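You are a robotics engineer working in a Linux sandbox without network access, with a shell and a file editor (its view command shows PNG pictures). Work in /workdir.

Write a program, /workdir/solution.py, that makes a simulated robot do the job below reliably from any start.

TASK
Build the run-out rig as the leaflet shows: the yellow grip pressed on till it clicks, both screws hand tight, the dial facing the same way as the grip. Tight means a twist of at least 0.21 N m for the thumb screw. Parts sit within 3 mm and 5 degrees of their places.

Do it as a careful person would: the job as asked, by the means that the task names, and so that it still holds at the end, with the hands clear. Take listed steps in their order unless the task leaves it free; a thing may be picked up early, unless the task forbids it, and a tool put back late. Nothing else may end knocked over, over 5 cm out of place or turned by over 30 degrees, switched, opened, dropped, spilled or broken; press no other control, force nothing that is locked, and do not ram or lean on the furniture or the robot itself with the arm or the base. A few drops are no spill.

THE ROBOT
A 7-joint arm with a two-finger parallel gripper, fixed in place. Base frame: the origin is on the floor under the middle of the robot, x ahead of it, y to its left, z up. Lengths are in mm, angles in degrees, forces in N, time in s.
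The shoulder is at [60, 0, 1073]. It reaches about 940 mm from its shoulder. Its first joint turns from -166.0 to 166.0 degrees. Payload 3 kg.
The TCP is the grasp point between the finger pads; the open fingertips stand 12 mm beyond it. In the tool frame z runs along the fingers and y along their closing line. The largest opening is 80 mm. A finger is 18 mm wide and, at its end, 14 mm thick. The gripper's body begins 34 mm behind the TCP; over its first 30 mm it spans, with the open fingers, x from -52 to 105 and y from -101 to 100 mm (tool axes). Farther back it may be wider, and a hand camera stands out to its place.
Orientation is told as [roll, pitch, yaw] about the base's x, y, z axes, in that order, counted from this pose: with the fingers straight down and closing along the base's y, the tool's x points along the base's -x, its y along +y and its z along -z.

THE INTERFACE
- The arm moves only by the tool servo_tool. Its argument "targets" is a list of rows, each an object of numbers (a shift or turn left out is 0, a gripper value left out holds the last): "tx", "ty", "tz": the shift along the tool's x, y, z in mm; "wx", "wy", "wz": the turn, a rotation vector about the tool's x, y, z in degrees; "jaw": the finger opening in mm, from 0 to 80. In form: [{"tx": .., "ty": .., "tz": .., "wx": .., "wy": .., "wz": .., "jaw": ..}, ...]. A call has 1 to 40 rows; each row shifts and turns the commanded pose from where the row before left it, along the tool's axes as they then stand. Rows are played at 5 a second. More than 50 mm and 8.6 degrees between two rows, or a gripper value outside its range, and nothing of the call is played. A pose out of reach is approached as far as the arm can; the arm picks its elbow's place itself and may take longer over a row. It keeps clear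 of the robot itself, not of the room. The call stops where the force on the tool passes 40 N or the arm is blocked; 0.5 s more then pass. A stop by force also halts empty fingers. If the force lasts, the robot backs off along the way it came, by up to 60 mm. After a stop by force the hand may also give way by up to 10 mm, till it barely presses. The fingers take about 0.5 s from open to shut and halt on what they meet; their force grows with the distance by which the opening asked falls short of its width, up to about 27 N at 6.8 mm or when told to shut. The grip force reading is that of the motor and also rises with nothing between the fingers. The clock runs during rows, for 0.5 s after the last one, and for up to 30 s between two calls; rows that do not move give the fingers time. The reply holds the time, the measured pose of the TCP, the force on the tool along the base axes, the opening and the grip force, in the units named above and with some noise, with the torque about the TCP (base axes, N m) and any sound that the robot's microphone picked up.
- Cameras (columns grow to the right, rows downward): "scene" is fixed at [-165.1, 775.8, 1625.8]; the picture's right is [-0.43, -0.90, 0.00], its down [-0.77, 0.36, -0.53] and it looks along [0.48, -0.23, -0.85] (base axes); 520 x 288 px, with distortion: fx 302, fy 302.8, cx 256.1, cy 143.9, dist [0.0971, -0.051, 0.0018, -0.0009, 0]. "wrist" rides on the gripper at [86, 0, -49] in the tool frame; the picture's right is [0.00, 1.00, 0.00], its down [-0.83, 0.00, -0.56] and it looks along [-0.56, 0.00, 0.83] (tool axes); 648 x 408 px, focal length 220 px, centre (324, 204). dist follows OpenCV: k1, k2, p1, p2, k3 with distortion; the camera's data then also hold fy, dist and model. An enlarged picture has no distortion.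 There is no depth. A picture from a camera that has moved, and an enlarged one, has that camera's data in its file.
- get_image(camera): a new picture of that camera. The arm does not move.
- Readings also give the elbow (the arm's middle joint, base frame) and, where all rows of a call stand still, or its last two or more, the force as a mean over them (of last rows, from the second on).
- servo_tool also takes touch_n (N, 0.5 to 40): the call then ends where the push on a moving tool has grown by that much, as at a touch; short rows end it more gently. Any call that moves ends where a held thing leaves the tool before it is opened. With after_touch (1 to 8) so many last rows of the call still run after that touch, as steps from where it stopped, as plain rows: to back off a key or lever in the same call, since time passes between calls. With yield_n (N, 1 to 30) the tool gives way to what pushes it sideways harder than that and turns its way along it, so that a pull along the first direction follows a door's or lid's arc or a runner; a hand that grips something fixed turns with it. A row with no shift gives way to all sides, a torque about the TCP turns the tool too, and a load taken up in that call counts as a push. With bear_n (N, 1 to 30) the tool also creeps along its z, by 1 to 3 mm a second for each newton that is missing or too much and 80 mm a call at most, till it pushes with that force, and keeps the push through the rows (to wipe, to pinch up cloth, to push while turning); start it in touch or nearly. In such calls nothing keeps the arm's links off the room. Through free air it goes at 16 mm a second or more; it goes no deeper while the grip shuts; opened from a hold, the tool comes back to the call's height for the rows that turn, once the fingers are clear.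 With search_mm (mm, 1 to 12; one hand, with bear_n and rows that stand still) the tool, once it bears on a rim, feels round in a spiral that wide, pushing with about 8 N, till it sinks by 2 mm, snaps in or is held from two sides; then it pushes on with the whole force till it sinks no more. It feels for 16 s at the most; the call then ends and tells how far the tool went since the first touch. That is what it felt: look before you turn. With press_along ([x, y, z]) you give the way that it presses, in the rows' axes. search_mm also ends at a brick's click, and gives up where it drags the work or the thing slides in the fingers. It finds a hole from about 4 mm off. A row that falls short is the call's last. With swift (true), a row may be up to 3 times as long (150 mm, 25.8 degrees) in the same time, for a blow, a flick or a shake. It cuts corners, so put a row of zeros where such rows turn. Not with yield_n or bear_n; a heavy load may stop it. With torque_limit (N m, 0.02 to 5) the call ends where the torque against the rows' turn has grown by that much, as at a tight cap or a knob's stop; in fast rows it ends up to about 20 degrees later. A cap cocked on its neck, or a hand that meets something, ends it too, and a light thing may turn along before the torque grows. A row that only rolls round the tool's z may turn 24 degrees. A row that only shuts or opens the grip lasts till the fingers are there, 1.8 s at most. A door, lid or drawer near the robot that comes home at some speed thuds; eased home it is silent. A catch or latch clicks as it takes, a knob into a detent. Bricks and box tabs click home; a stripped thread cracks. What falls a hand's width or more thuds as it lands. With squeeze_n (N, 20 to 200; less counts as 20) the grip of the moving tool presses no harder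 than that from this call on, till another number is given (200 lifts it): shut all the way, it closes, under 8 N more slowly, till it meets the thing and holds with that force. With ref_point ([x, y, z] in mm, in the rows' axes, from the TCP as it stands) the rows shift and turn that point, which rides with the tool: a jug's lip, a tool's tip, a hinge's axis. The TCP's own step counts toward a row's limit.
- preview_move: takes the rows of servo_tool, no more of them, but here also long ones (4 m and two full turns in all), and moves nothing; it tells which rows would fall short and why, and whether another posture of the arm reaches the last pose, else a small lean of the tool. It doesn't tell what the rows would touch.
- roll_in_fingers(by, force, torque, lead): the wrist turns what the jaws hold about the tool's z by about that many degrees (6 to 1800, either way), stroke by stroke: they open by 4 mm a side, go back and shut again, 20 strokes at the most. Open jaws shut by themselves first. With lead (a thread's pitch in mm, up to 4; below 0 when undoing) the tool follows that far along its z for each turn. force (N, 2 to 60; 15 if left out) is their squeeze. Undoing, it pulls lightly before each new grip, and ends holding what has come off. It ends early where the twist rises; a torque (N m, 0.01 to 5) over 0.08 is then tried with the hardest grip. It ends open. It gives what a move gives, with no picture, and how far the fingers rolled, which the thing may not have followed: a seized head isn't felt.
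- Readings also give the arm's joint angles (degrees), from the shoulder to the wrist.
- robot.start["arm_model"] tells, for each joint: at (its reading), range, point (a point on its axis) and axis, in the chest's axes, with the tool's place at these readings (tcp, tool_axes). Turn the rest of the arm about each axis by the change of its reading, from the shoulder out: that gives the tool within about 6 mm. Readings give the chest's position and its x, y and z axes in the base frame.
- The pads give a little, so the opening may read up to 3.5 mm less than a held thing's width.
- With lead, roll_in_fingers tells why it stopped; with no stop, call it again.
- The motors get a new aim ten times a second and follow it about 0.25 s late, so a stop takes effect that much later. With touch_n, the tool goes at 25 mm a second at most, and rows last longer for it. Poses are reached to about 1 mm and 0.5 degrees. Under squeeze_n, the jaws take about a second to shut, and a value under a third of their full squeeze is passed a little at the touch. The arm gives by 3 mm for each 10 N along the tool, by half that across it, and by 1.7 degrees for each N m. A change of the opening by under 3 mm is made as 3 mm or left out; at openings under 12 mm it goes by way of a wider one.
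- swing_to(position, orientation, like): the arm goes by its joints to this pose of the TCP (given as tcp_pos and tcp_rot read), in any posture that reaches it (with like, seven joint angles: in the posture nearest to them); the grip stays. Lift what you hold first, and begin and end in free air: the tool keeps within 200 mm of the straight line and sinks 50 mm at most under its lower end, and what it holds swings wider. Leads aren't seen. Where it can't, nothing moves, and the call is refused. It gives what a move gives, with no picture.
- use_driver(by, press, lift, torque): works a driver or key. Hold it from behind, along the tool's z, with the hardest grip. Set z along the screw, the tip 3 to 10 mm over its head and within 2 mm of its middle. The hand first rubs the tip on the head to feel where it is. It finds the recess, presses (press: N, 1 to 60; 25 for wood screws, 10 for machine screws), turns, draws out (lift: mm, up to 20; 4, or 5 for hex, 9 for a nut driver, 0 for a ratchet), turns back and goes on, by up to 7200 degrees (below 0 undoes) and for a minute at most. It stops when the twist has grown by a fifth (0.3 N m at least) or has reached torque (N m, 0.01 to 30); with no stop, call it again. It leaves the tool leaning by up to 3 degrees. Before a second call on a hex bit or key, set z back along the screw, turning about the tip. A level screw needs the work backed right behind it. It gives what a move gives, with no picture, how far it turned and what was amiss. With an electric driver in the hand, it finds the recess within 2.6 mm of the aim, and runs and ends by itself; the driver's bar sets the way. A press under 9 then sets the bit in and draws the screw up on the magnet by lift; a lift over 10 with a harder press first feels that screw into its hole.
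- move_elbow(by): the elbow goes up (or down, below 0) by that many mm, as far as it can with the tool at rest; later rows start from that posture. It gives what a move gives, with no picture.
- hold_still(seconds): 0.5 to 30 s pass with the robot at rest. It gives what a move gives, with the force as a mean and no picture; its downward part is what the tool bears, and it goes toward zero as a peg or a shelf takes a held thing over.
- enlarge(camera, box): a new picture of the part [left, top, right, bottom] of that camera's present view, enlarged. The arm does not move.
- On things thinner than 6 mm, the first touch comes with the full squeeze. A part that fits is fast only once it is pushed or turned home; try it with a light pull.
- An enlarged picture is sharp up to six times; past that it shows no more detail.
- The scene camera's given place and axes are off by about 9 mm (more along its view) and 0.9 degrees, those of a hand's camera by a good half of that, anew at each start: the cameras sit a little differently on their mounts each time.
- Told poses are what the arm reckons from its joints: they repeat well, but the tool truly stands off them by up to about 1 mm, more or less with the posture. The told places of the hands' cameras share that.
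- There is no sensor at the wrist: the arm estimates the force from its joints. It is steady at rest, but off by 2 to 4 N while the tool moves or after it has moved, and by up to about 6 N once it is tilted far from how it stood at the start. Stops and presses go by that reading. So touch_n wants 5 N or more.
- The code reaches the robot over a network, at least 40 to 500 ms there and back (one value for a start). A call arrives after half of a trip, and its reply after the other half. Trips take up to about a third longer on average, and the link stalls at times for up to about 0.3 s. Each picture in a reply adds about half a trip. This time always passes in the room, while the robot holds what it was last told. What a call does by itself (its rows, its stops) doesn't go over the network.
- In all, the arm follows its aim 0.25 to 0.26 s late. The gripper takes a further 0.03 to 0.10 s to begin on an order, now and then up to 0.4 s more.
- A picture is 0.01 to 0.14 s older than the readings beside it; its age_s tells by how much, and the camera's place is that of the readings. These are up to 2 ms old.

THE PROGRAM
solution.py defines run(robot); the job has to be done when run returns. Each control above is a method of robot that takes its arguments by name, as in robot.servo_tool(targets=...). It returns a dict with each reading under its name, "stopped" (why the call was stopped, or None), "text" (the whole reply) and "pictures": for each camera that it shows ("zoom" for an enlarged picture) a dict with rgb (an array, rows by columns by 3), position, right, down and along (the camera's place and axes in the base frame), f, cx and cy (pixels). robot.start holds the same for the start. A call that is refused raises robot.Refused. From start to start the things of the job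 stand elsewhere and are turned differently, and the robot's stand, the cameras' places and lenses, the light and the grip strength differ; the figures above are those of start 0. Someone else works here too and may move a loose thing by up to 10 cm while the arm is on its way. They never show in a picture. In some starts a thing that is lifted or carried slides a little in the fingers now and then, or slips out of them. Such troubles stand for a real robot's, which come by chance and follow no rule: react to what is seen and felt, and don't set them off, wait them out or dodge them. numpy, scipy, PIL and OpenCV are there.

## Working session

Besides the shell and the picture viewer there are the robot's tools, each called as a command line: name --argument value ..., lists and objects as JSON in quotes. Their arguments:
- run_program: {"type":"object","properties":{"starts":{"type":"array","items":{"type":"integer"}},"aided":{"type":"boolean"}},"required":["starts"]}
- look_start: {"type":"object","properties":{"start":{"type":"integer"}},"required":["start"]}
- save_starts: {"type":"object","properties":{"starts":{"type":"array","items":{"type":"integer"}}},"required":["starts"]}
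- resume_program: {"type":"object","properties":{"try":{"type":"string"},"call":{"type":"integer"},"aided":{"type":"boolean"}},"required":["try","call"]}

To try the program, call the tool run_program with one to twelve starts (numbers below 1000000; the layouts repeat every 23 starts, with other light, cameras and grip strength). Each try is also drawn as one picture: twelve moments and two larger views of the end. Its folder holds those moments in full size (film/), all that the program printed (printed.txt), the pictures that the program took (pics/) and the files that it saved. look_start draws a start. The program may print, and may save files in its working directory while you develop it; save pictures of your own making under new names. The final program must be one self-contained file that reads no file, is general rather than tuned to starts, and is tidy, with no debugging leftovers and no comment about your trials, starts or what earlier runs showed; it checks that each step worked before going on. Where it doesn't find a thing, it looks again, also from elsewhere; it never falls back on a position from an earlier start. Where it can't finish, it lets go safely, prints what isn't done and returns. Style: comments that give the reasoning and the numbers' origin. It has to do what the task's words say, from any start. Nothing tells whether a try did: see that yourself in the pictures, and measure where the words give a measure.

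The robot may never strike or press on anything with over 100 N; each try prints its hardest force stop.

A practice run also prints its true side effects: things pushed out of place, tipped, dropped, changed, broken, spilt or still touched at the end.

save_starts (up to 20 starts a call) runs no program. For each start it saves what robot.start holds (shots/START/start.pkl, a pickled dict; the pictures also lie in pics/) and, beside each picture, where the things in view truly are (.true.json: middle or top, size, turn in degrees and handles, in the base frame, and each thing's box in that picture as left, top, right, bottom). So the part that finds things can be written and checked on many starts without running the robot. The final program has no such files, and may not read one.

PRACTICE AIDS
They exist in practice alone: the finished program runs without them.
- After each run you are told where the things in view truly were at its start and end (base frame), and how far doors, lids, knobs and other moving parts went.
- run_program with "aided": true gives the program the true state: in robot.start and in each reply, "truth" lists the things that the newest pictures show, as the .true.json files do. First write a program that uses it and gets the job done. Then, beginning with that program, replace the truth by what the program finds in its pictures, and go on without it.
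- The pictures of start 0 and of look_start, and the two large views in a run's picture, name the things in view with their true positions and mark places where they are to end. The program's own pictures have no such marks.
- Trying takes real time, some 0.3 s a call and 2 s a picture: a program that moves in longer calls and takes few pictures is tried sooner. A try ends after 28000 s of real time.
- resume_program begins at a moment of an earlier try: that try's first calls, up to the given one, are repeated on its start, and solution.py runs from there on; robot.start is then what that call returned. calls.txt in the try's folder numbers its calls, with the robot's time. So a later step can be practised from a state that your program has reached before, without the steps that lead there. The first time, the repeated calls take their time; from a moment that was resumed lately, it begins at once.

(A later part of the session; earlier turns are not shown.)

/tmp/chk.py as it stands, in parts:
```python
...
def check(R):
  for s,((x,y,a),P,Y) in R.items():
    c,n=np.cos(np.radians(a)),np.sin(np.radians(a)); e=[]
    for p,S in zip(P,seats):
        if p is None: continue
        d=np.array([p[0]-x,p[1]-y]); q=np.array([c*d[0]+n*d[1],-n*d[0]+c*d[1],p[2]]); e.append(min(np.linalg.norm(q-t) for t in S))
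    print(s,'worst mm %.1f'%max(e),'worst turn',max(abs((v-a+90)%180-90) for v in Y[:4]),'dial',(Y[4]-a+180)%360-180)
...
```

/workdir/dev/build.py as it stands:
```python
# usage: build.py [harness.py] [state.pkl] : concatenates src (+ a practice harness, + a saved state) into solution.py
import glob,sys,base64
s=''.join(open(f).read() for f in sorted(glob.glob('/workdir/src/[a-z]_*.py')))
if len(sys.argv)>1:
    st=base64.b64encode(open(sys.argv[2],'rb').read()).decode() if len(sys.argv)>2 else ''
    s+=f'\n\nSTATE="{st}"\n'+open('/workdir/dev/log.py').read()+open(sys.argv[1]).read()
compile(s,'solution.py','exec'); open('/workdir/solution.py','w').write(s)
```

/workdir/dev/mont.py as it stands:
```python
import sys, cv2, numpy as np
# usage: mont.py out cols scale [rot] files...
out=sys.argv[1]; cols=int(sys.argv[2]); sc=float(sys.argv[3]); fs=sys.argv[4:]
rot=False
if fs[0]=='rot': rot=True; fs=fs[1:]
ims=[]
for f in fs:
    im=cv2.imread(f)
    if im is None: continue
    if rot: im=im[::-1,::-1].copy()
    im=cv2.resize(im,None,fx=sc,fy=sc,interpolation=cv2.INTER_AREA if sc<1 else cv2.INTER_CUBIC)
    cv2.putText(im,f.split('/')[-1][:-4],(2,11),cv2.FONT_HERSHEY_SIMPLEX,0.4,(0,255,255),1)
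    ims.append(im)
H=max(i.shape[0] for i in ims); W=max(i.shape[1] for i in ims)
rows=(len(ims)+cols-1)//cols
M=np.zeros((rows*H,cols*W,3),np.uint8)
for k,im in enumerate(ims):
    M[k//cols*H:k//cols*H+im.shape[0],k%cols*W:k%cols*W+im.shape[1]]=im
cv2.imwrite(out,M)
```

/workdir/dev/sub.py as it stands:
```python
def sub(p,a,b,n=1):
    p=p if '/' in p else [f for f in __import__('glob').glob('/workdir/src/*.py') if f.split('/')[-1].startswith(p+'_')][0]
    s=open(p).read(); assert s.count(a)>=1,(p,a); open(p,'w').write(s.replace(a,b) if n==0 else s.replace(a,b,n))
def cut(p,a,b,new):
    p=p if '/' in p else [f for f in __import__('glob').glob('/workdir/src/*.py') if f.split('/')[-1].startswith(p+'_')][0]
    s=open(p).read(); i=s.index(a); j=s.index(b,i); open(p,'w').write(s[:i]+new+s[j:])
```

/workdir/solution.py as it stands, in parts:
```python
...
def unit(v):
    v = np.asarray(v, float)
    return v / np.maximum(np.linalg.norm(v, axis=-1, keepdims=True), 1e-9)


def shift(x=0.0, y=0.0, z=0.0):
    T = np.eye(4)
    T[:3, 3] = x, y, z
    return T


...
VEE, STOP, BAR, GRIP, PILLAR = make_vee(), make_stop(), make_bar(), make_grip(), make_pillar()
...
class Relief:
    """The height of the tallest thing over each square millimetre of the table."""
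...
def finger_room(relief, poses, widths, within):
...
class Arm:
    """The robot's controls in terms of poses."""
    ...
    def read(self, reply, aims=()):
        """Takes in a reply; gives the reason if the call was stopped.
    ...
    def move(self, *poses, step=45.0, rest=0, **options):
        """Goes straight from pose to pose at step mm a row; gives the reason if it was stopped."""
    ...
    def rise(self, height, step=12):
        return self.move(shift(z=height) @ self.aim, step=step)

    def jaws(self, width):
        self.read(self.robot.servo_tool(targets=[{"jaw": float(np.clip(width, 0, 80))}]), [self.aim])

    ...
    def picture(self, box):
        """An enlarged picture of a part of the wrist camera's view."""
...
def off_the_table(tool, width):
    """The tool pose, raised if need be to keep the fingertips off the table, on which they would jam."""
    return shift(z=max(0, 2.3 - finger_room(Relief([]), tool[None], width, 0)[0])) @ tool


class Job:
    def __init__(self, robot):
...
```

```bash
cd /workdir; cat > /tmp/chk2.py <<'E'
import sys; sys.path.insert(0,'/tmp')
from chk import check
check({43:((596,454,43),[(625,424,776),(575,477,776),(555,499,779),(611,439,786),(640,488,783),(559,413,783),(600,450,812),(600,450,818),(599,450,846),(658,388,786),(560,413,793),(640,488,793)],(-137,-137,-137,43,43)),
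44:((491,450,-15),[(480,411,776),(499,480,776),(506,509,779),(485,430,786),(542,431,783),(436,460,783),(489,445,812),(489,445,818),(489,445,846),(467,363,786),(542,431,793),(436,459,793)],(-15,-15,-15,-15,-15)),
50:((214,526,-147),[(232,501,776),(192,561,776),(248,475,779),(203,544,786),(258,561,783),(166,500,783),(212,531,812),(213,531,818),(213,531,846),(165,602,786),(166,500,793),(258,561,793)],(34,-146,-146,33,-147)),
51:((500,183,177),[(502,224,776),(499,152,776),(497,122,779),(501,204,786),(446,190,783),(555,185,783),(500,188,812),(501,188,818),(501,188,846),(504,274,786),(445,190,793),(555,185,793)],(177,177,177,-3,178)),
54:((368,431,63),[(404,413,776),(340,445,776),(313,459,779),(387,422,786),(347,380,783),(397,478,783),(372,429,812),(372,429,818),(372,429,846),(448,390,786),(397,478,793),(347,380,793)],(63,-117,63,-117,64)),
85:((594,58,-6),[(598,89,776),(590,17,776),(600,119,779),(592,37,786),(649,48,783),(539,59,783),(593,53,812),(594,53,818),(594,53,846),(585,-32,786),(649,48,793),(539,58,793)],(-6,174,-6,-6,-6)),
53:((388,421,-70),[(417,431,776),(350,407,776),(446,442,779),(369,413,786),(403,367,783),(365,470,783),(384,419,812),(384,419,818),(384,419,846),(304,390,786),(403,367,793),(365,470,793)],(-70,-70,110,-70,-70)),
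59:((428,250,0),[(429,209,776),(428,281,776),(428,311,779),(429,229,786),(484,246,783),(374,245,783),(429,245,812),(428,245,818),(428,245,846),(429,160,786),(484,245,793),(374,245,793)],(-180,-180,0,-180,0))})
E
python3 /tmp/chk2.py; grep -v "servo_tool$\|enlarge$" runs/040_start54/calls.txt | head -30; sed -n 1,3p runs/040_start54/calls.txt; ls runs/040_start54/pics | grep png | tr '\n' ' '
```

```text
43 worst mm 1.0 worst turn 0 dial 0
44 worst mm 0.8 worst turn 0 dial 0
50 worst mm 1.9 worst turn 1 dial 0
51 worst mm 1.3 worst turn 0 dial 1
54 worst mm 0.8 worst turn 0 dial 1
85 worst mm 1.1 worst turn 0 dial 0
53 worst mm 1.1 worst turn 0 dial 0
59 worst mm 1.4 worst turn 0 dial 0
2 5.7 s swing_to
7 13.3 s swing_to
294 500.9 s swing_to
299 508.5 s swing_to
354 622.9 s swing_to
359 630.5 s swing_to
374 656.8 s swing_to
379 665.0 s swing_to
448 791.7 s swing_to
453 799.4 s swing_to
502 925.6 s roll_in_fingers
503 986.4 s roll_in_fingers
504 998.0 s roll_in_fingers
505 1005.3 s roll_in_fingers
523 1086.0 s roll_in_fingers
524 1145.9 s roll_in_fingers
525 1152.3 s roll_in_fingers
1 3.8 s servo_tool
2 5.7 s swing_to
3 5.8 s enlarge
000_scene.png 000_wrist.png 004_zoom.png 006_zoom.png 010_zoom.png 012_zoom.png 015_zoom.png 017_zoom.png 020_zoom.png 022_zoom.png 025_zoom.png 028_zoom.png 031_zoom.png 033_zoom.png 036_zoom.png 041_zoom.png 052_zoom.png 053_zoom.png 065_zoom.png 069_zoom.png 079_zoom.png 080_zoom.png 093_zoom.png 096_zoom.png 107_zoom.png 108_zoom.png 120_zoom.png 123_zoom.png 132_zoom.png 136_zoom.png 137_zoom.png 149_zoom.png 152_zoom.png 167_zoom.png 178_zoom.png 186_zoom.png 189_zoom.png 200_zoom.png 201_zoom.png 229_zoom.png 230_zoom.png 232_zoom.png 233_zoom.png 237_zoom.png 246_zoom.png 247_zoom.png 259_zoom.png 262_zoom.png 272_zoom.png 273_zoom.png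 284_zoom.png 288_zoom.png 297_zoom.png 298_zoom.png 310_zoom.png 313_zoom.png 325_zoom.png 326_zoom.png 327_zoom.png 330_zoom.png 332_zoom.png 335_zoom.png 337_zoom.png 339_zoom.png 342_zoom.png 344_zoom.png 346_zoom.png 349_zoom.png 352_zoom.png 362_zoom.png 363_zoom.png 364_zoom.png 373_zoom.png 375_zoom.png 389_zoom.png 390_zoom.png 391_zoom.png 394_zoom.png 396_zoom.png 399_zoom.png 401_zoom.png 403_zoom.png 405_zoom.png 408_zoom.png 410_zoom.png 413_zoom.png 416_zoom.png 418_zoom.png 421_zoom.png 423_zoom.png 425_zoom.png 427_zoom.png 430_zoom.png 432_zoom.png 434_zoom.png 437_zoom.png 447_zoom.png 448_zoom.png 449_zoom.png 461_zoom.png 464_zoom.png 474_zoom.png 475_zoom.png 476_zoom.png 479_zoom.png 488_zoom.png 489_zoom.png 490_zoom.png 493_zoom.png 496_zoom.png 499_zoom.png 501_zoom.png 503_zoom.png 505_zoom.png 507_zoom.png 509_zoom.png 512_zoom.png 522_zoom.png 523_zoom.png 524_zoom.png 536_zoom.png 539_zoom.png 540_zoom.png 541_zoom.png 557_zoom.png 558_zoom.png 559_zoom.png 562_zoom.png 563_zoom.png 564_zoom.png 579_zoom.png 580_zoom.png 581_zoom.png 584_zoom.png 593_zoom.png 594_zoom.png 595_zoom.png 606_zoom.png 609_zoom.png 620_zoom.png 628_zoom.png 637_zoom.png 638_zoom.png 639_zoom.png 651_zoom.png 654_zoom.png 655_zoom.png 657_zoom.png 659_zoom.png 660_zoom.png 661_zoom.png 
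```

View /workdir/runs/040_start54/film.png

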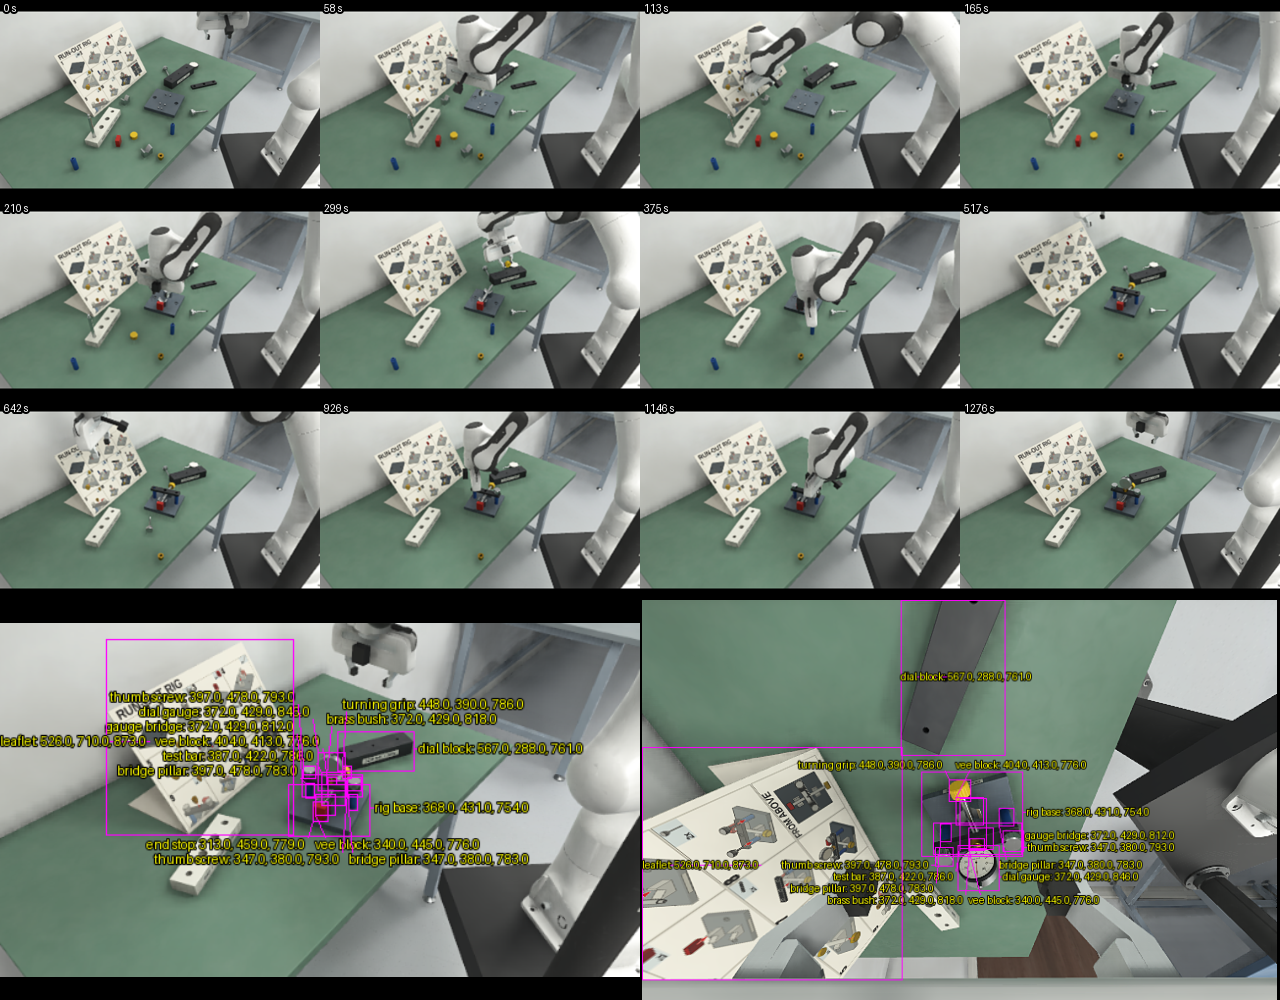

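```bash
cd /workdir; P=runs/040_start54/pics; python3 dev/mont.py pics/m.png 5 0.4 $(for n in 310 313 325 326 327 352 362 363 364 373 375 389 390 391 437 447 448 449 461 464 474 475 476 479 488 489 490 493 512 522; do echo $P/${n}_zoom.png; done); ls runs/040_start85/pics | grep png | tr '\n' ' ' | sed 's/_zoom.png//g'
```

```text
000_scene.png 000_wrist.png 004 007 011 013 016 018 021 023 026 029 032 035 037 042 053 054 067 071 082 083 097 101 111 112 124 128 137 140 141 142 143 155 159 169 170 202 203 206 207 209 210 215 217 221 223 225 227 229 232 234 236 239 243 252 253 265 267 268 270 271 274 286 287 290 300 301 312 316 326 327 339 342 351 360 369 370 382 386 396 397 398 410 414 425 426 427 439 443 444 445 460 461 462 465 466 467 482 483 484 487 496 497 498 509 513 523 524 525 537 540 541 542 544 545 546 
```

View /workdir/pics/m.png

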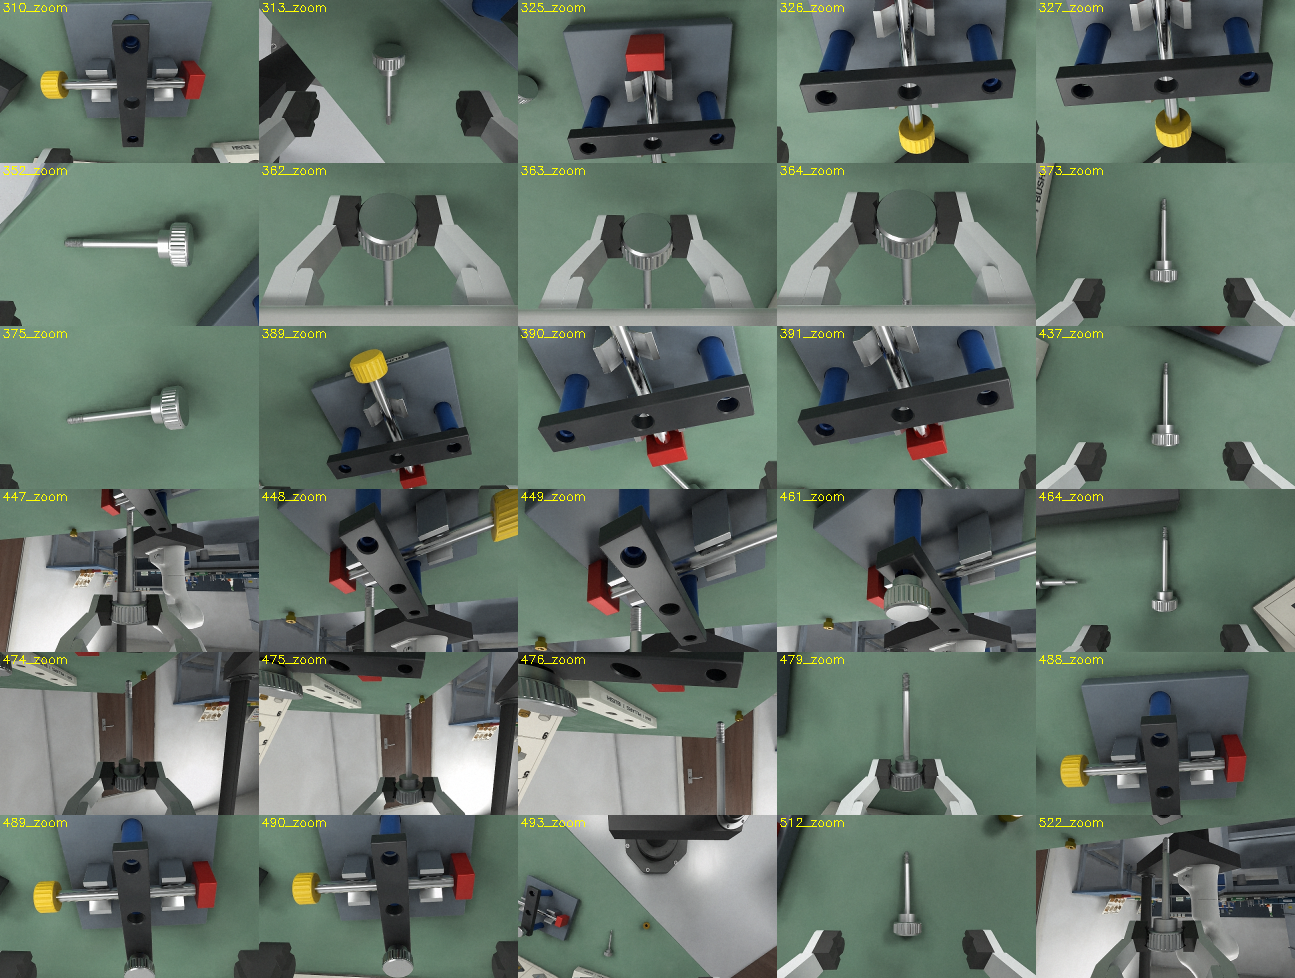

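```bash
cd /workdir; cat dev/h0.py; cat dev/log.py | head -70; python3 dev/build.py dev/h0.py; md5sum solution.py
```

```text
SKIP+=['tightening']
import pickle,base64,time,functools
np.set_printoptions(precision=1,suppress=True,linewidth=200)
LOG=open('log.txt','w'); CALLS=[0]; T0=time.time()
def say(*a): print(f'[{CALLS[0]}]',*a,file=LOG,flush=True)
_print=print; LIMIT=[4200]; TRUTH=[]
class Late(BaseException): pass
class Spy:
    def __init__(s,r): s.r=r; s.start=r.start; s.Refused=r.Refused
    def __getattr__(s,n):
        def f(**k):
            if time.time()-T0>LIMIT[0]: raise Late()
            CALLS[0]+=1; rep=getattr(s.r,n)(**k); TRUTH[:]=rep.get('truth') or TRUTH
            if 'tcp_pos' in rep:
                extra=[l for l in rep['text'].split('\n') if not l.split(':')[0] in ('clock','tcp_pos','tcp_rot','force','mean force','torque','width','grasp_force','joint angles','elbow','chest position','chest axes') and not l.startswith(('joints allow','stops so far'))]
                ex='|'.join(extra).replace("the force on the tool changed by as much as was asked; the commanded pose now lies on the row's line, as far along as the tool got",'TOUCH')
                say('      .',n[:5],len(k.get('targets',[])),*[f'{a}={b:.3g}' for a,b in k.items() if a not in('targets','like','position','orientation')],'t',rep['clock'],'p',rep['tcp_pos'],'F',rep['force'],'w',rep['width'],ex[:400])
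            return rep
        return f
_init=Arm.__init__
def init(s,robot): _init(s,Spy(robot))
Arm.__init__=init
_read=Arm.read
def read(s,reply,aims=()):
    r=_read(s,reply,aims)
    if len(aims)==1:
        lag=to_six(inv(aims[0])@s.pose)
        if np.abs(lag[:3]).max()>3 or np.abs(lag[3:]).max()>1: say('      . lag',lag,'q',s.joints.round())
    return r
Arm.read=read
def save(name,job):
    arm,scene=job.arm,job.scene
    pickle.dump(dict(fix=arm.mount_fix,tones=scene.tones,outline=scene.outline,things=[(t.pose,t.seat) for t in scene.things],call=CALLS[0],
        done=job.done,fitted={STEPS.index(k):scene.things.index(t) for k,t in job.fitted.items()}),open(f'{name}.pkl','wb')); say('SAVED',name,f'real {time.time()-T0:.0f} cpu {time.process_time():.0f}')
def restore(job):
    arm,scene=job.arm,job.scene
    d=pickle.loads(base64.b64decode(STATE)); arm.mount_fix=d['fix']; scene.tones=d['tones']; scene.outline=d['outline']; CALLS[0]=d['call']
    for t,(p,s) in zip(scene.things,d['things']): t.pose,t.seat=p,s
    job.done=d.get('done',set()); job.fitted={STEPS[k]:scene.things[i] for k,i in d.get('fitted',{}).items()}
def show(view,items,tag='',blockers=()):
    im=view.rgb[:,:,::-1].copy()
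    for shape,T in items:
        for u,v in view.edges(shape,T,blockers)[1]: cv2.circle(im,(int(round(u*16)),int(round(v*16))),10,(255,0,255),-1,cv2.LINE_AA,4)
    cv2.putText(im,f'{CALLS[0]} {tag}',(4,396),0,.7,(0,255,255),2); cv2.imwrite(f'o{CALLS[0]:03d}.jpg',im)
    pickle.dump((cv2.imencode('.jpg',view.rgb[:,:,::-1],[1,96])[1],view.pose,view.f,view.centre,getattr(view,'tool',None),[(k.name,T) for k,T in items],[(k.name,T) for k,T in list(blockers)+view.blockers]),open(f'v{CALLS[0]:03d}.pkl','wb'))
_measure=Lookout.measure
def measure(s,kind,starts,doubt,blockers,**o):
    f,c,v=_measure(s,kind,starts,doubt,blockers,**o); A=o.get('axes',starts[0]); piv=o.get('pivot',carry(starts[0],kind.middle))
    L=frame(*A[:3,:3].T,piv); show(v,[(kind,f.pose)],f'{kind.name} {f.proof:.2f} {c:.2f}',blockers)
    say('  measure','held' if 'pivot' in o else '',kind.name,f'pf {f.proof:.2f} n {f.count} col {c:.2f}',to_six(inv(L)@f.pose@inv(starts[0])@L)); return f,c,v
Lookout.measure=measure
_confirm=Lookout.confirm
def confirm(s,thing):
    cu=s.arm.close_up; last=[]; m0=thing.middle
    def flush():
        if last and thing.pose is not None:
            n,v=last.pop(); m,f=s.scene.rate(thing,[thing.pose],[v])[0]; c=CALLS[0]; CALLS[0]=n
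            show(v,[(thing.kind,thing.pose)],f'confirm {m:.2f} {f.proof:.2f}',s.scene.blockers(thing)); say('  confirm',thing.kind.name,f'merit {m:.2f} pf {f.proof:.2f} n {f.count}',thing.middle-m0,thing.pose[:3,2]); CALLS[0]=c
        elif last: n,v=last.pop(); show(v,[(thing.kind,P0)],'lost',s.scene.blockers(thing))
    def close_up(*a):
        flush(); v=cu(*a); last.append((CALLS[0],v)); return v
    s.arm.close_up=close_up; P0=thing.pose
    try: return _confirm(s,thing)
    finally: del s.arm.close_up; flush()
Lookout.confirm=confirm
_place=Lookout.place
def place(s,thing,views):
    r=_place(s,thing,views)
    if r: m,f=s.scene.rate(thing,[thing.pose],views)[0]
    say('  place',thing.kind.name,(thing.middle.round().tolist(),thing.pose[:3,2].round(1).tolist(),f'{m:.2f} {f.proof:.2f}') if r else 'NOT FOUND'); return r
Lookout.place=place
fae8e113f4fa91d360efdf3421708678  solution.py
```

run_program --starts '[54]' --aided false

```text
start 54: the program ran to its end; ended at 743 s after 455 calls; force stops 1, the hardest at 40 N; side effects: none; picture: runs/041_start54/film.png
truly, at the start (base frame, mm): rig base middle [368.0, 431.0, 754.0], turned 63.0 degrees; vee block middle [87.0, 527.0, 756.0], turned 123.0 degrees; vee block middle [391.0, 619.0, 756.0], turned -41.0 degrees; end stop middle [141.0, 637.0, 759.0], turned -10.0 degrees; test bar middle [161.0, 731.0, 818.0], turned -23.0 degrees; bridge pillar middle [44.0, 782.0, 769.0], turned 41.0 degrees; bridge pillar middle [180.0, 418.0, 769.0], turned -147.0 degrees; gauge bridge middle [499.0, 214.0, 746.0], turned -75.0 degrees; brass bush middle [59.0, 476.0, 751.0], turned -44.0 degrees; dial gauge middle [672.0, 252.0, 750.0], turned -165.0 degrees; turning grip middle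 [172.0, 577.0, 749.0], turned 22.0 degrees; thumb screw middle [294.0, 280.0, 749.0], turned -92.0 degrees; thumb screw middle [620.0, 394.0, 749.0], turned 114.0 degrees; dial block middle [567.0, 334.0, 761.0], turned -45.0 degrees
truly, at the end (base frame, mm): rig base middle [368.0, 431.0, 754.0], turned 63.0 degrees; vee block middle [405.0, 413.0, 776.0], turned 63.0 degrees; vee block middle [341.0, 445.0, 776.0], turned 63.0 degrees; end stop middle [313.0, 459.0, 779.0], turned 63.0 degrees; test bar middle [387.0, 422.0, 786.0], turned -117.0 degrees; bridge pillar middle [348.0, 380.0, 783.0], turned -168.0 degrees; bridge pillar middle [398.0, 478.0, 783.0], turned 162.0 degrees; gauge bridge middle [373.0, 429.0, 812.0], turned -117.0 degrees; brass bush middle [373.0, 429.0, 818.0], turned -68.0 degrees; dial gauge middle [373.0, 429.0, 846.0], turned 63.0 degrees; turning grip middle [449.0, 390.0, 786.0], turned 63.0 degrees; thumb screw middle [397.0, 478.0, 798.0], turned 12.0 degrees; thumb screw middle [347.0, 380.0, 798.0], turned -63.0 degrees; dial block middle [568.0, 289.0, 761.0], turned -70.0 degrees; leaflet middle [526.0, 710.0, 873.0], turned -36.0 degrees
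Setback in fitting the first screw: the thumb screw is not between the fingers.
The rig is built.
```

```bash
cd /workdir; cp /tmp/final_v2.py solution.py; grep -n -i "force on the tool\b" runs/041_start54/log.txt | grep -v TOUCH | cut -c1-330; grep -n "stops so far" runs/041_start54/log.txt | head -2 | cut -c1-300; N=$(grep -n -i "passed\|40 N\|over 40" runs/041_start54/log.txt | head -1 | cut -d: -f1); sed -n "$((N-18)),$((N+10))p" runs/041_start54/log.txt | cut -c1-260
```

```text
361:[281]       . servo 1 t 474.1 p [285.4, 317.8, 754.9] F [0.4, 0.8, 1.5] w 31.4 stopped in row 1: the force on the tool passed its limit at 40 N (the readings are from after the stop); the commanded pose is now the measured one
[268]       . servo 4 touch_n=10 t 454.4 p [372.1, 429.5, 819.8] F [-0.2, 1.0, 2.2] w 25.7 
[268]   slide_in True gap -0.0 [-0.1 -0.2 -0. ] cpu 0.0
[269]       . servo 1 t 455.8 p [372.2, 430.1, 818.0] F [0.4, 1.7, 0.1] w 43.7 
[270]       . servo 6 t 457.5 p [372.0, 429.3, 888.2] F [-0.7, 1.6, -0.6] w 43.7 
[271]       . servo 1 t 458.5 p [372.2, 429.3, 888.5] F [-0.9, 1.7, -0.2] w 79.7 
[272]   measure  bridge pf 0.82 n 267 col 0.84 [-0.3 -0.  -0.2  0.3  0.  -0.3]
[272] SAVED t10 real 776 cpu 124
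[272] ===== fitting the first screw
[272]   next_carry first screw thumb screw cost 5.6 final False w 28 rel 46.0 tilts 17 17 goal [228.4 530.  742.9] cpu 1.1
[273]       . servo 1 t 460.6 p [372.2, 429.3, 888.5] F [-0.8, 1.7, -0.1] w 79.7 
[274]       . servo 23 t 465.9 p [286.3, 316.8, 824.7] F [-0.2, 0.5, 0.3] w 79.7 
[275]   confirm thumb screw merit 1.01 pf 0.50 n 243 [-0.4  0.7 -0. ] [-0.2  1.   0.1]
[276]       . servo 1 t 468.1 p [286.3, 316.8, 825.1] F [-0.3, 0.5, 0.3] w 45.6 
[277]       . servo 4 touch_n=10 t 469.7 p [286.3, 317.7, 800.7] F [-0.6, 0.7, 0.8] w 45.6 
[278]       . servo 2 touch_n=10 t 470.8 p [285.6, 318.0, 786.2] F [0.3, 1.2, 0.5] w 45.6 
[279]       . servo 2 touch_n=10 t 471.8 p [285.7, 318.3, 777.6] F [-0.5, 0.3, -0.3] w 45.6 
[279]   home_in miss [0.3 0.5 0.6] q [ 60.  18.   2. 149.  92.  10.  47.] cpu 0.0
[280]       . servo 5 touch_n=8 t 473.3 p [285.6, 318.1, 755.4] F [0.3, 0.4, 1.2] w 45.6 
[281]       . servo 1 t 474.1 p [285.4, 317.8, 754.9] F [0.4, 0.8, 1.5] w 31.4 stopped in row 1: the force on the tool passed its limit at 40 N (the readings are from after the stop); the commanded pose is now the measured one
[282]       . servo 1 t 474.9 p [285.5, 318.2, 754.9] F [0.6, 0.8, 0.9] w 46.3 
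[282] SETBACK the thumb screw is not between the fingers
[283]       . servo 13 t 478.1 p [284.4, 317.2, 1009.0] F [0.0, 1.5, -0.5] w 46.3 
[284]       . servo 1 t 479.1 p [284.4, 317.3, 1009.0] F [-0.1, 1.5, -0.4] w 79.9 
[285]       . servo 11 t 481.9 p [304.8, 481.9, 936.2] F [-0.6, 1.5, 1.0] w 79.9 
[286]   measure  base pf 0.86 n 221 col 0.63 [ 0.4  0.1  0.1 -0.  -0.  -0. ]
[287]   measure  bridge pf 0.91 n 332 col 0.74 [-0.5  0.3 -0.2  0.  -0.  -0.3]
[288]   measure  bridge pf 0.90 n 332 col 0.73 [-0.8 -0.5 -0.   0.3  0.2 -0.2]
[289]       . servo 19 t 487.3 p [55.6, 450.7, 1098.6] F [0.3, 1.6, 0.5] w 79.9 
[290]       . swing 0 t 489.1 p [54.5, 448.9, 1099.6] F [-0.4, 2.9, -0.5] w 79.9 
```

```bash
cd /workdir; grep -n "^27[89] \|^28[01] " runs/041_start54/calls.txt; cp solution.py /tmp/keep.py; python3 - <<'E'
s=open('/tmp/final_v2.py').read()
s+='''

def run(robot):
    arm = Arm(robot)
    top = arm.aim.copy()
    def trial(tag, dz, side=0):
        up = shift(*side * unit(top[:3, 0] * (1, 1, 0))) @ top
        arm.move(shift(z=15) @ up, up, step=10)
        arm.move(shift(z=755.4 + dz - top[2, 3]) @ up, step=5, touch_n=8)
        room = finger_room(Relief([]), arm.pose[None], arm.width, 0)[0]
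        arm.jaws(0)
        print(tag, dz, 'z %.1f room %.2f' % (arm.pose[2, 3], room), 'w', arm.width, 'F', arm.force, 'stop', arm.reply['stopped'])
        arm.jaws(46)
        arm.move(shift(z=15) @ up, step=10)
    print('tool', arm.pose.round(2).tolist())
    trial('screw', 1.0)
    for dz in (0.5, 0): trial('screw', dz)
    arm.move(shift(z=15) @ top)
    s = 45 * np.sign(top[:3, 0] @ np.array([0.2, 1, 0]))
    for dz in (1.5, 1, 0.5, 0, -0.5): trial('bare', dz, s)
    arm.rise(100)
'''
open('solution.py','w').write(s)
E
```

```text
278:278 470.8 s servo_tool
279:279 471.8 s servo_tool
280:280 473.3 s servo_tool
281:281 474.1 s servo_tool
```

resume_program --try "041_start54" --call 279 --aided false

```text
start 54: the program ran to its end; ended at 524 s after 42 calls; force stops 0; side effects: none; picture: runs/042_start54/film.png
truly, at the start (base frame, mm): rig base middle [368.0, 431.0, 754.0], turned 63.0 degrees; vee block middle [87.0, 527.0, 756.0], turned 123.0 degrees; vee block middle [391.0, 619.0, 756.0], turned -41.0 degrees; end stop middle [141.0, 637.0, 759.0], turned -10.0 degrees; test bar middle [161.0, 731.0, 818.0], turned -23.0 degrees; bridge pillar middle [44.0, 782.0, 769.0], turned 41.0 degrees; bridge pillar middle [180.0, 418.0, 769.0], turned -147.0 degrees; gauge bridge middle [499.0, 214.0, 746.0], turned -75.0 degrees; brass bush middle [59.0, 476.0, 751.0], turned -44.0 degrees; dial gauge middle [672.0, 252.0, 750.0], turned -165.0 degrees; turning grip middle [172.0, 577.0, 749.0], turned 22.0 degrees; thumb screw middle [294.0, 280.0, 749.0], turned -92.0 degrees; thumb screw middle [620.0, 394.0, 749.0], turned 114.0 degrees; dial block middle [567.0, 334.0, 761.0], turned -45.0 degrees
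truly, at the end (base frame, mm): rig base middle [368.0, 431.0, 754.0], turned 63.0 degrees; vee block middle [404.0, 413.0, 776.0], turned 63.0 degrees; vee block middle [340.0, 445.0, 776.0], turned 63.0 degrees; end stop middle [313.0, 459.0, 779.0], turned 63.0 degrees; test bar middle [387.0, 422.0, 786.0], turned -117.0 degrees; bridge pillar middle [355.0, 402.0, 769.0], turned 158.0 degrees; bridge pillar middle [416.0, 519.0, 757.0], turned 113.0 degrees; gauge bridge middle [423.0, 474.0, 773.0], turned -140.0 degrees; brass bush middle [59.0, 476.0, 751.0], turned -44.0 degrees; dial gauge middle [672.0, 252.0, 750.0], turned -165.0 degrees; turning grip middle [448.0, 390.0, 786.0], turned 63.0 degrees; thumb screw middle [293.0, 278.0, 749.0], turned -157.0 degrees; thumb screw middle [620.0, 394.0, 749.0], turned 114.0 degrees; dial block middle [568.0, 289.0, 761.0], turned -70.0 degrees; pillar block middle [231.0, 702.0, 755.0], turned -22.0 degrees; leaflet middle [526.0, 710.0, 873.0], turned -36.0 degrees
tool [[-0.21, 0.98, -0.06, 285.7], [0.93, 0.22, 0.29, 318.2], [0.3, 0.0, -0.95, 777.7], [0.0, 0.0, 0.0, 1.0]]
screw 1.0 z 756.0 room 3.21 w 27.1 F [-0.1  0.4  0.7] stop None
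screw 0.5 z 755.6 room 2.77 w 27.1 F [0.6 0.4 1.8] stop None
screw 0 z 754.7 room 2.07 w 26.9 F [0.5 0.5 1.6] stop None
bare 1.5 z 783.0 room 28.45 w 0.0 F [1.1 0.6 4.2] stop None
bare 1 z 782.9 room 28.84 w 0.0 F [1.4 0.8 5.1] stop None
bare 0.5 z 782.5 room 28.45 w 0.0 F [ 1.3 -0.2  4.8] stop None
bare 0 z 783.1 room 29.38 w 0.0 F [ 0.9 -0.4  6.3] stop None
bare -0.5 z 784.4 room 30.18 w 0.0 F [0.6 0.  5.4] stop None
```

```bash
cd /workdir; python3 - <<'E'
s=open('solution.py').read()
s=s.replace("""    trial('screw', 1.0)
    for dz in (0.5, 0): trial('screw', dz)""","""    for dz in (0.2, 0.2, -0.3, -0.8): trial('screw', dz)""")
s=s.replace("s = 45 * np.sign","s = -42 * np.sign")
s=s.replace("up = shift(*side * unit(top[:3, 0] * (1, 1, 0))) @ top","up = shift(*abs(side) * unit(top[:3, 1] * (-1, -1, 0)) * 1.3) @ top")
s=s.replace("for dz in (1.5, 1, 0.5, 0, -0.5): trial('bare', dz, s)","arm.move(shift(z=40) @ top)\n    for dz in (1.5, 1, 0.5, 0, -0.5): trial('bare', dz, s)")
s=s.replace("        arm.jaws(0)\n        print(tag","        if tag == 'screw': arm.picture([174, 150, 474, 340])\n        arm.jaws(0)\n        if tag == 'screw': arm.picture([174, 150, 474, 340])\n        print(tag")
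open('solution.py','w').write(s)
E
tail -24 solution.py
```

```text
    print("Not done: " + ", ".join(left) + "." if left else "The rig is built.")


def run(robot):
    arm = Arm(robot)
    top = arm.aim.copy()
    def trial(tag, dz, side=0):
        up = shift(*abs(side) * unit(top[:3, 1] * (-1, -1, 0)) * 1.3) @ top
        arm.move(shift(z=15) @ up, up, step=10)
        arm.move(shift(z=755.4 + dz - top[2, 3]) @ up, step=5, touch_n=8)
        room = finger_room(Relief([]), arm.pose[None], arm.width, 0)[0]
        if tag == 'screw': arm.picture([174, 150, 474, 340])
        arm.jaws(0)
        if tag == 'screw': arm.picture([174, 150, 474, 340])
        print(tag, dz, 'z %.1f room %.2f' % (arm.pose[2, 3], room), 'w', arm.width, 'F', arm.force, 'stop', arm.reply['stopped'])
        arm.jaws(46)
        arm.move(shift(z=15) @ up, step=10)
    print('tool', arm.pose.round(2).tolist())
    for dz in (0.2, 0.2, -0.3, -0.8): trial('screw', dz)
    arm.move(shift(z=15) @ top)
    s = -42 * np.sign(top[:3, 0] @ np.array([0.2, 1, 0]))
    arm.move(shift(z=40) @ top)
    for dz in (1.5, 1, 0.5, 0, -0.5): trial('bare', dz, s)
    arm.rise(100)
```

resume_program --try "041_start54" --call 279 --aided false

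```text
start 54: the program ran to its end; ended at 534 s after 56 calls; force stops 1, the hardest at 40 N; side effects: none; picture: runs/043_start54/film.png
truly, at the start (base frame, mm): rig base middle [368.0, 431.0, 754.0], turned 63.0 degrees; vee block middle [87.0, 527.0, 756.0], turned 123.0 degrees; vee block middle [391.0, 619.0, 756.0], turned -41.0 degrees; end stop middle [141.0, 637.0, 759.0], turned -10.0 degrees; test bar middle [161.0, 731.0, 818.0], turned -23.0 degrees; bridge pillar middle [44.0, 782.0, 769.0], turned 41.0 degrees; bridge pillar middle [180.0, 418.0, 769.0], turned -147.0 degrees; gauge bridge middle [499.0, 214.0, 746.0], turned -75.0 degrees; brass bush middle [59.0, 476.0, 751.0], turned -44.0 degrees; dial gauge middle [672.0, 252.0, 750.0], turned -165.0 degrees; turning grip middle [172.0, 577.0, 749.0], turned 22.0 degrees; thumb screw middle [294.0, 280.0, 749.0], turned -92.0 degrees; thumb screw middle [620.0, 394.0, 749.0], turned 114.0 degrees; dial block middle [567.0, 334.0, 761.0], turned -45.0 degrees
truly, at the end (base frame, mm): rig base middle [368.0, 431.0, 754.0], turned 63.0 degrees; vee block middle [404.0, 413.0, 776.0], turned 63.0 degrees; vee block middle [340.0, 445.0, 776.0], turned 63.0 degrees; end stop middle [313.0, 459.0, 779.0], turned 63.0 degrees; test bar middle [387.0, 422.0, 786.0], turned -117.0 degrees; bridge pillar middle [347.0, 380.0, 783.0], turned -168.0 degrees; bridge pillar middle [397.0, 478.0, 783.0], turned 163.0 degrees; gauge bridge middle [372.0, 429.0, 812.0], turned -117.0 degrees; brass bush middle [59.0, 476.0, 751.0], turned -44.0 degrees; dial gauge middle [672.0, 252.0, 750.0], turned -165.0 degrees; turning grip middle [448.0, 390.0, 786.0], turned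 63.0 degrees; thumb screw middle [296.0, 279.0, 749.0], turned -38.0 degrees; thumb screw middle [620.0, 394.0, 749.0], turned 114.0 degrees; dial block middle [568.0, 289.0, 761.0], turned -70.0 degrees; pillar block middle [231.0, 702.0, 755.0], turned -22.0 degrees
tool [[-0.21, 0.98, -0.06, 285.7], [0.93, 0.22, 0.29, 318.2], [0.3, 0.0, -0.95, 777.7], [0.0, 0.0, 0.0, 1.0]]
screw 0.2 z 756.1 room 3.17 w 27.1 F [0.1 0.5 0.1] stop None
screw 0.2 z 756.1 room 3.11 w 26.9 F [0.9 0.7 1. ] stop None
screw -0.3 z 756.2 room 3.30 w 26.9 F [0.3 1.6 1.8] stop None
screw -0.8 z 755.0 room 2.80 w 26.9 F [ 0.3  1.4 -0.5] stop None
bare 1.5 z 757.3 room 4.40 w 0.0 F [0.8 1.  0.9] stop None
bare 1 z 756.7 room 3.80 w 0.0 F [1.  0.  0.8] stop None
bare 0.5 z 755.7 room 2.69 w 0.0 F [0.1 1.3 1.1] stop None
bare 0 z 755.6 room 2.59 w 0.0 F [-0.1  1.4  1.7] stop None
bare -0.5 z 754.7 room 1.69 w 0.0 F [0.4 1.4 1.2] stop None
```

```bash
cd /workdir; python3 - <<'E'
s=open('solution.py').read()
s=s.replace("    top = arm.aim.copy()\n","""    top = arm.aim.copy()
    plain = arm.read
    def read(reply, aims=()):
        before = arm.width
        r = plain(reply, aims)
        if r: print('   STOP', reply['clock'], reply['tcp_pos'], 'w', before, '->', arm.width, 'room %.2f' % finger_room(Relief([]), arm.pose[None], arm.width, 0)[0], r[:70])
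        return r
    arm.read = read
""")
s=s.replace("for dz in (0.2, 0.2, -0.3, -0.8): trial('screw', dz)","for dz in (-0.7, -0.7, -1.2): trial('screw', dz)")
s=s.replace("for dz in (1.5, 1, 0.5, 0, -0.5): trial('bare', dz, s)","for dz in (1, 0.5, 0.5, 0, 0, -0.5, -0.5, -1): trial('bare', dz, s)")
s=s.replace("        if tag == 'screw': arm.picture([174, 150, 474, 340])\n","")
open('solution.py','w').write(s)
E
```

```text
(no output)
```

resume_program --try "041_start54" --call 279 --aided false

```text
start 54: the program ran to its end; ended at 546 s after 58 calls; force stops 4, the hardest at 40 N; side effects: none; picture: runs/044_start54/film.png
truly, at the start (base frame, mm): rig base middle [368.0, 431.0, 754.0], turned 63.0 degrees; vee block middle [87.0, 527.0, 756.0], turned 123.0 degrees; vee block middle [391.0, 619.0, 756.0], turned -41.0 degrees; end stop middle [141.0, 637.0, 759.0], turned -10.0 degrees; test bar middle [161.0, 731.0, 818.0], turned -23.0 degrees; bridge pillar middle [44.0, 782.0, 769.0], turned 41.0 degrees; bridge pillar middle [180.0, 418.0, 769.0], turned -147.0 degrees; gauge bridge middle [499.0, 214.0, 746.0], turned -75.0 degrees; brass bush middle [59.0, 476.0, 751.0], turned -44.0 degrees; dial gauge middle [672.0, 252.0, 750.0], turned -165.0 degrees; turning grip middle [172.0, 577.0, 749.0], turned 22.0 degrees; thumb screw middle [294.0, 280.0, 749.0], turned -92.0 degrees; thumb screw middle [620.0, 394.0, 749.0], turned 114.0 degrees; dial block middle [567.0, 334.0, 761.0], turned -45.0 degrees
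truly, at the end (base frame, mm): rig base middle [368.0, 431.0, 754.0], turned 63.0 degrees; vee block middle [404.0, 413.0, 776.0], turned 63.0 degrees; vee block middle [340.0, 445.0, 776.0], turned 63.0 degrees; end stop middle [313.0, 459.0, 779.0], turned 63.0 degrees; test bar middle [387.0, 422.0, 786.0], turned -117.0 degrees; bridge pillar middle [347.0, 380.0, 783.0], turned -168.0 degrees; bridge pillar middle [397.0, 478.0, 783.0], turned 163.0 degrees; gauge bridge middle [372.0, 429.0, 812.0], turned -117.0 degrees; brass bush middle [59.0, 476.0, 751.0], turned -44.0 degrees; dial gauge middle [672.0, 252.0, 750.0], turned -165.0 degrees; turning grip middle [448.0, 390.0, 786.0], turned 63.0 degrees; thumb screw middle [305.0, 279.0, 749.0], turned -19.0 degrees; thumb screw middle [620.0, 394.0, 749.0], turned 114.0 degrees; dial block middle [568.0, 289.0, 761.0], turned -70.0 degrees; pillar block middle [231.0, 702.0, 755.0], turned -22.0 degrees
tool [[-0.21, 0.98, -0.06, 285.7], [0.93, 0.22, 0.29, 318.2], [0.3, 0.0, -0.95, 777.7], [0.0, 0.0, 0.0, 1.0]]
screw -0.7 z 755.1 room 1.97 w 27.1 F [0.  0.7 0.8] stop None
screw -0.7 z 754.8 room 2.07 w 27.1 F [-0.1  0.7  1.9] stop None
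   STOP 488.4 [285.7, 317.3, 754.4] w 46.1 -> 27.1 room 1.64 stopped in row 1: the force on the tool passed its limit at 40 N (the 
screw -1.2 z 754.4 room 1.54 w 27.1 F [ 1.   0.4 -0.6] stop stopped in row 1: the force on the tool passed its limit at 40 N (the readings are from after the stop); the commanded pose is now the measured one
bare 1 z 756.9 room 4.04 w 0.0 F [-0.4  0.2  0.3] stop None
bare 0.5 z 756.3 room 3.43 w 0.0 F [0.4 1.  1.3] stop None
bare 0.5 z 756.0 room 3.23 w 0.0 F [-0.6  1.  -0.5] stop None
bare 0 z 755.4 room 2.53 w 0.0 F [0.5 0.2 0.4] stop None
bare 0 z 754.6 room 1.83 w 0.0 F [0.  0.1 0.6] stop None
bare -0.5 z 754.6 room 2.00 w 0.0 F [-1.2  1.   5.2] stop None
   STOP 529.3 [230.9, 304.8, 754.8] w 0.0 -> 24.5 room 2.11 stopped in row 1: the force on the tool passed its limit at 40 N (the 
   STOP 533.7 [230.2, 305.1, 755.6] w 24.7 -> 24.7 room 2.91 stopped in row 5: the force on the tool passed its limit at 40 N (the 
bare -0.5 z 754.7 room 2.91 w 0.0 F [-0.3  1.1  0.2] stop None
   STOP 540.2 [230.2, 305.5, 754.5] w 45.6 -> 45.6 room 1.81 stopped in row 5: the force on the tool passed its limit at 40 N (the 
bare -1 z 754.5 room 1.81 w 0.0 F [0.  1.5 1.1] stop None
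```

```bash
cd /workdir; python3 - <<'E'
exec(open('dev/sub.py').read())
sub('j','''    """The tool pose, raised if need be to keep the fingertips off the table, on which they would jam."""
    return shift(z=max(0, 2.3 - finger_room''','''    """The tool pose, raised if need be to keep the fingertips off the table, on which they would jam.

    They stand 1.5 mm beyond their model; the arm's reckoning and its lag may each add 1 mm.
    """
    return shift(z=max(0, 3.5 - finger_room''')
E
python3 dev/build.py; cp solution.py /tmp/final_v3.py; diff /tmp/final_v2.py solution.py; md5sum solution.py
```

```text
1814,1815c1814,1818
<     """The tool pose, raised if need be to keep the fingertips off the table, on which they would jam."""
<     return shift(z=max(0, 2.3 - finger_room(Relief([]), tool[None], width, 0)[0])) @ tool
---
>     """The tool pose, raised if need be to keep the fingertips off the table, on which they would jam.
> 
>     They stand 1.5 mm beyond their model; the arm's reckoning and its lag may each add 1 mm.
>     """
>     return shift(z=max(0, 3.5 - finger_room(Relief([]), tool[None], width, 0)[0])) @ tool
bb5df7b99a96db0943b62339958f27f3  solution.py
```

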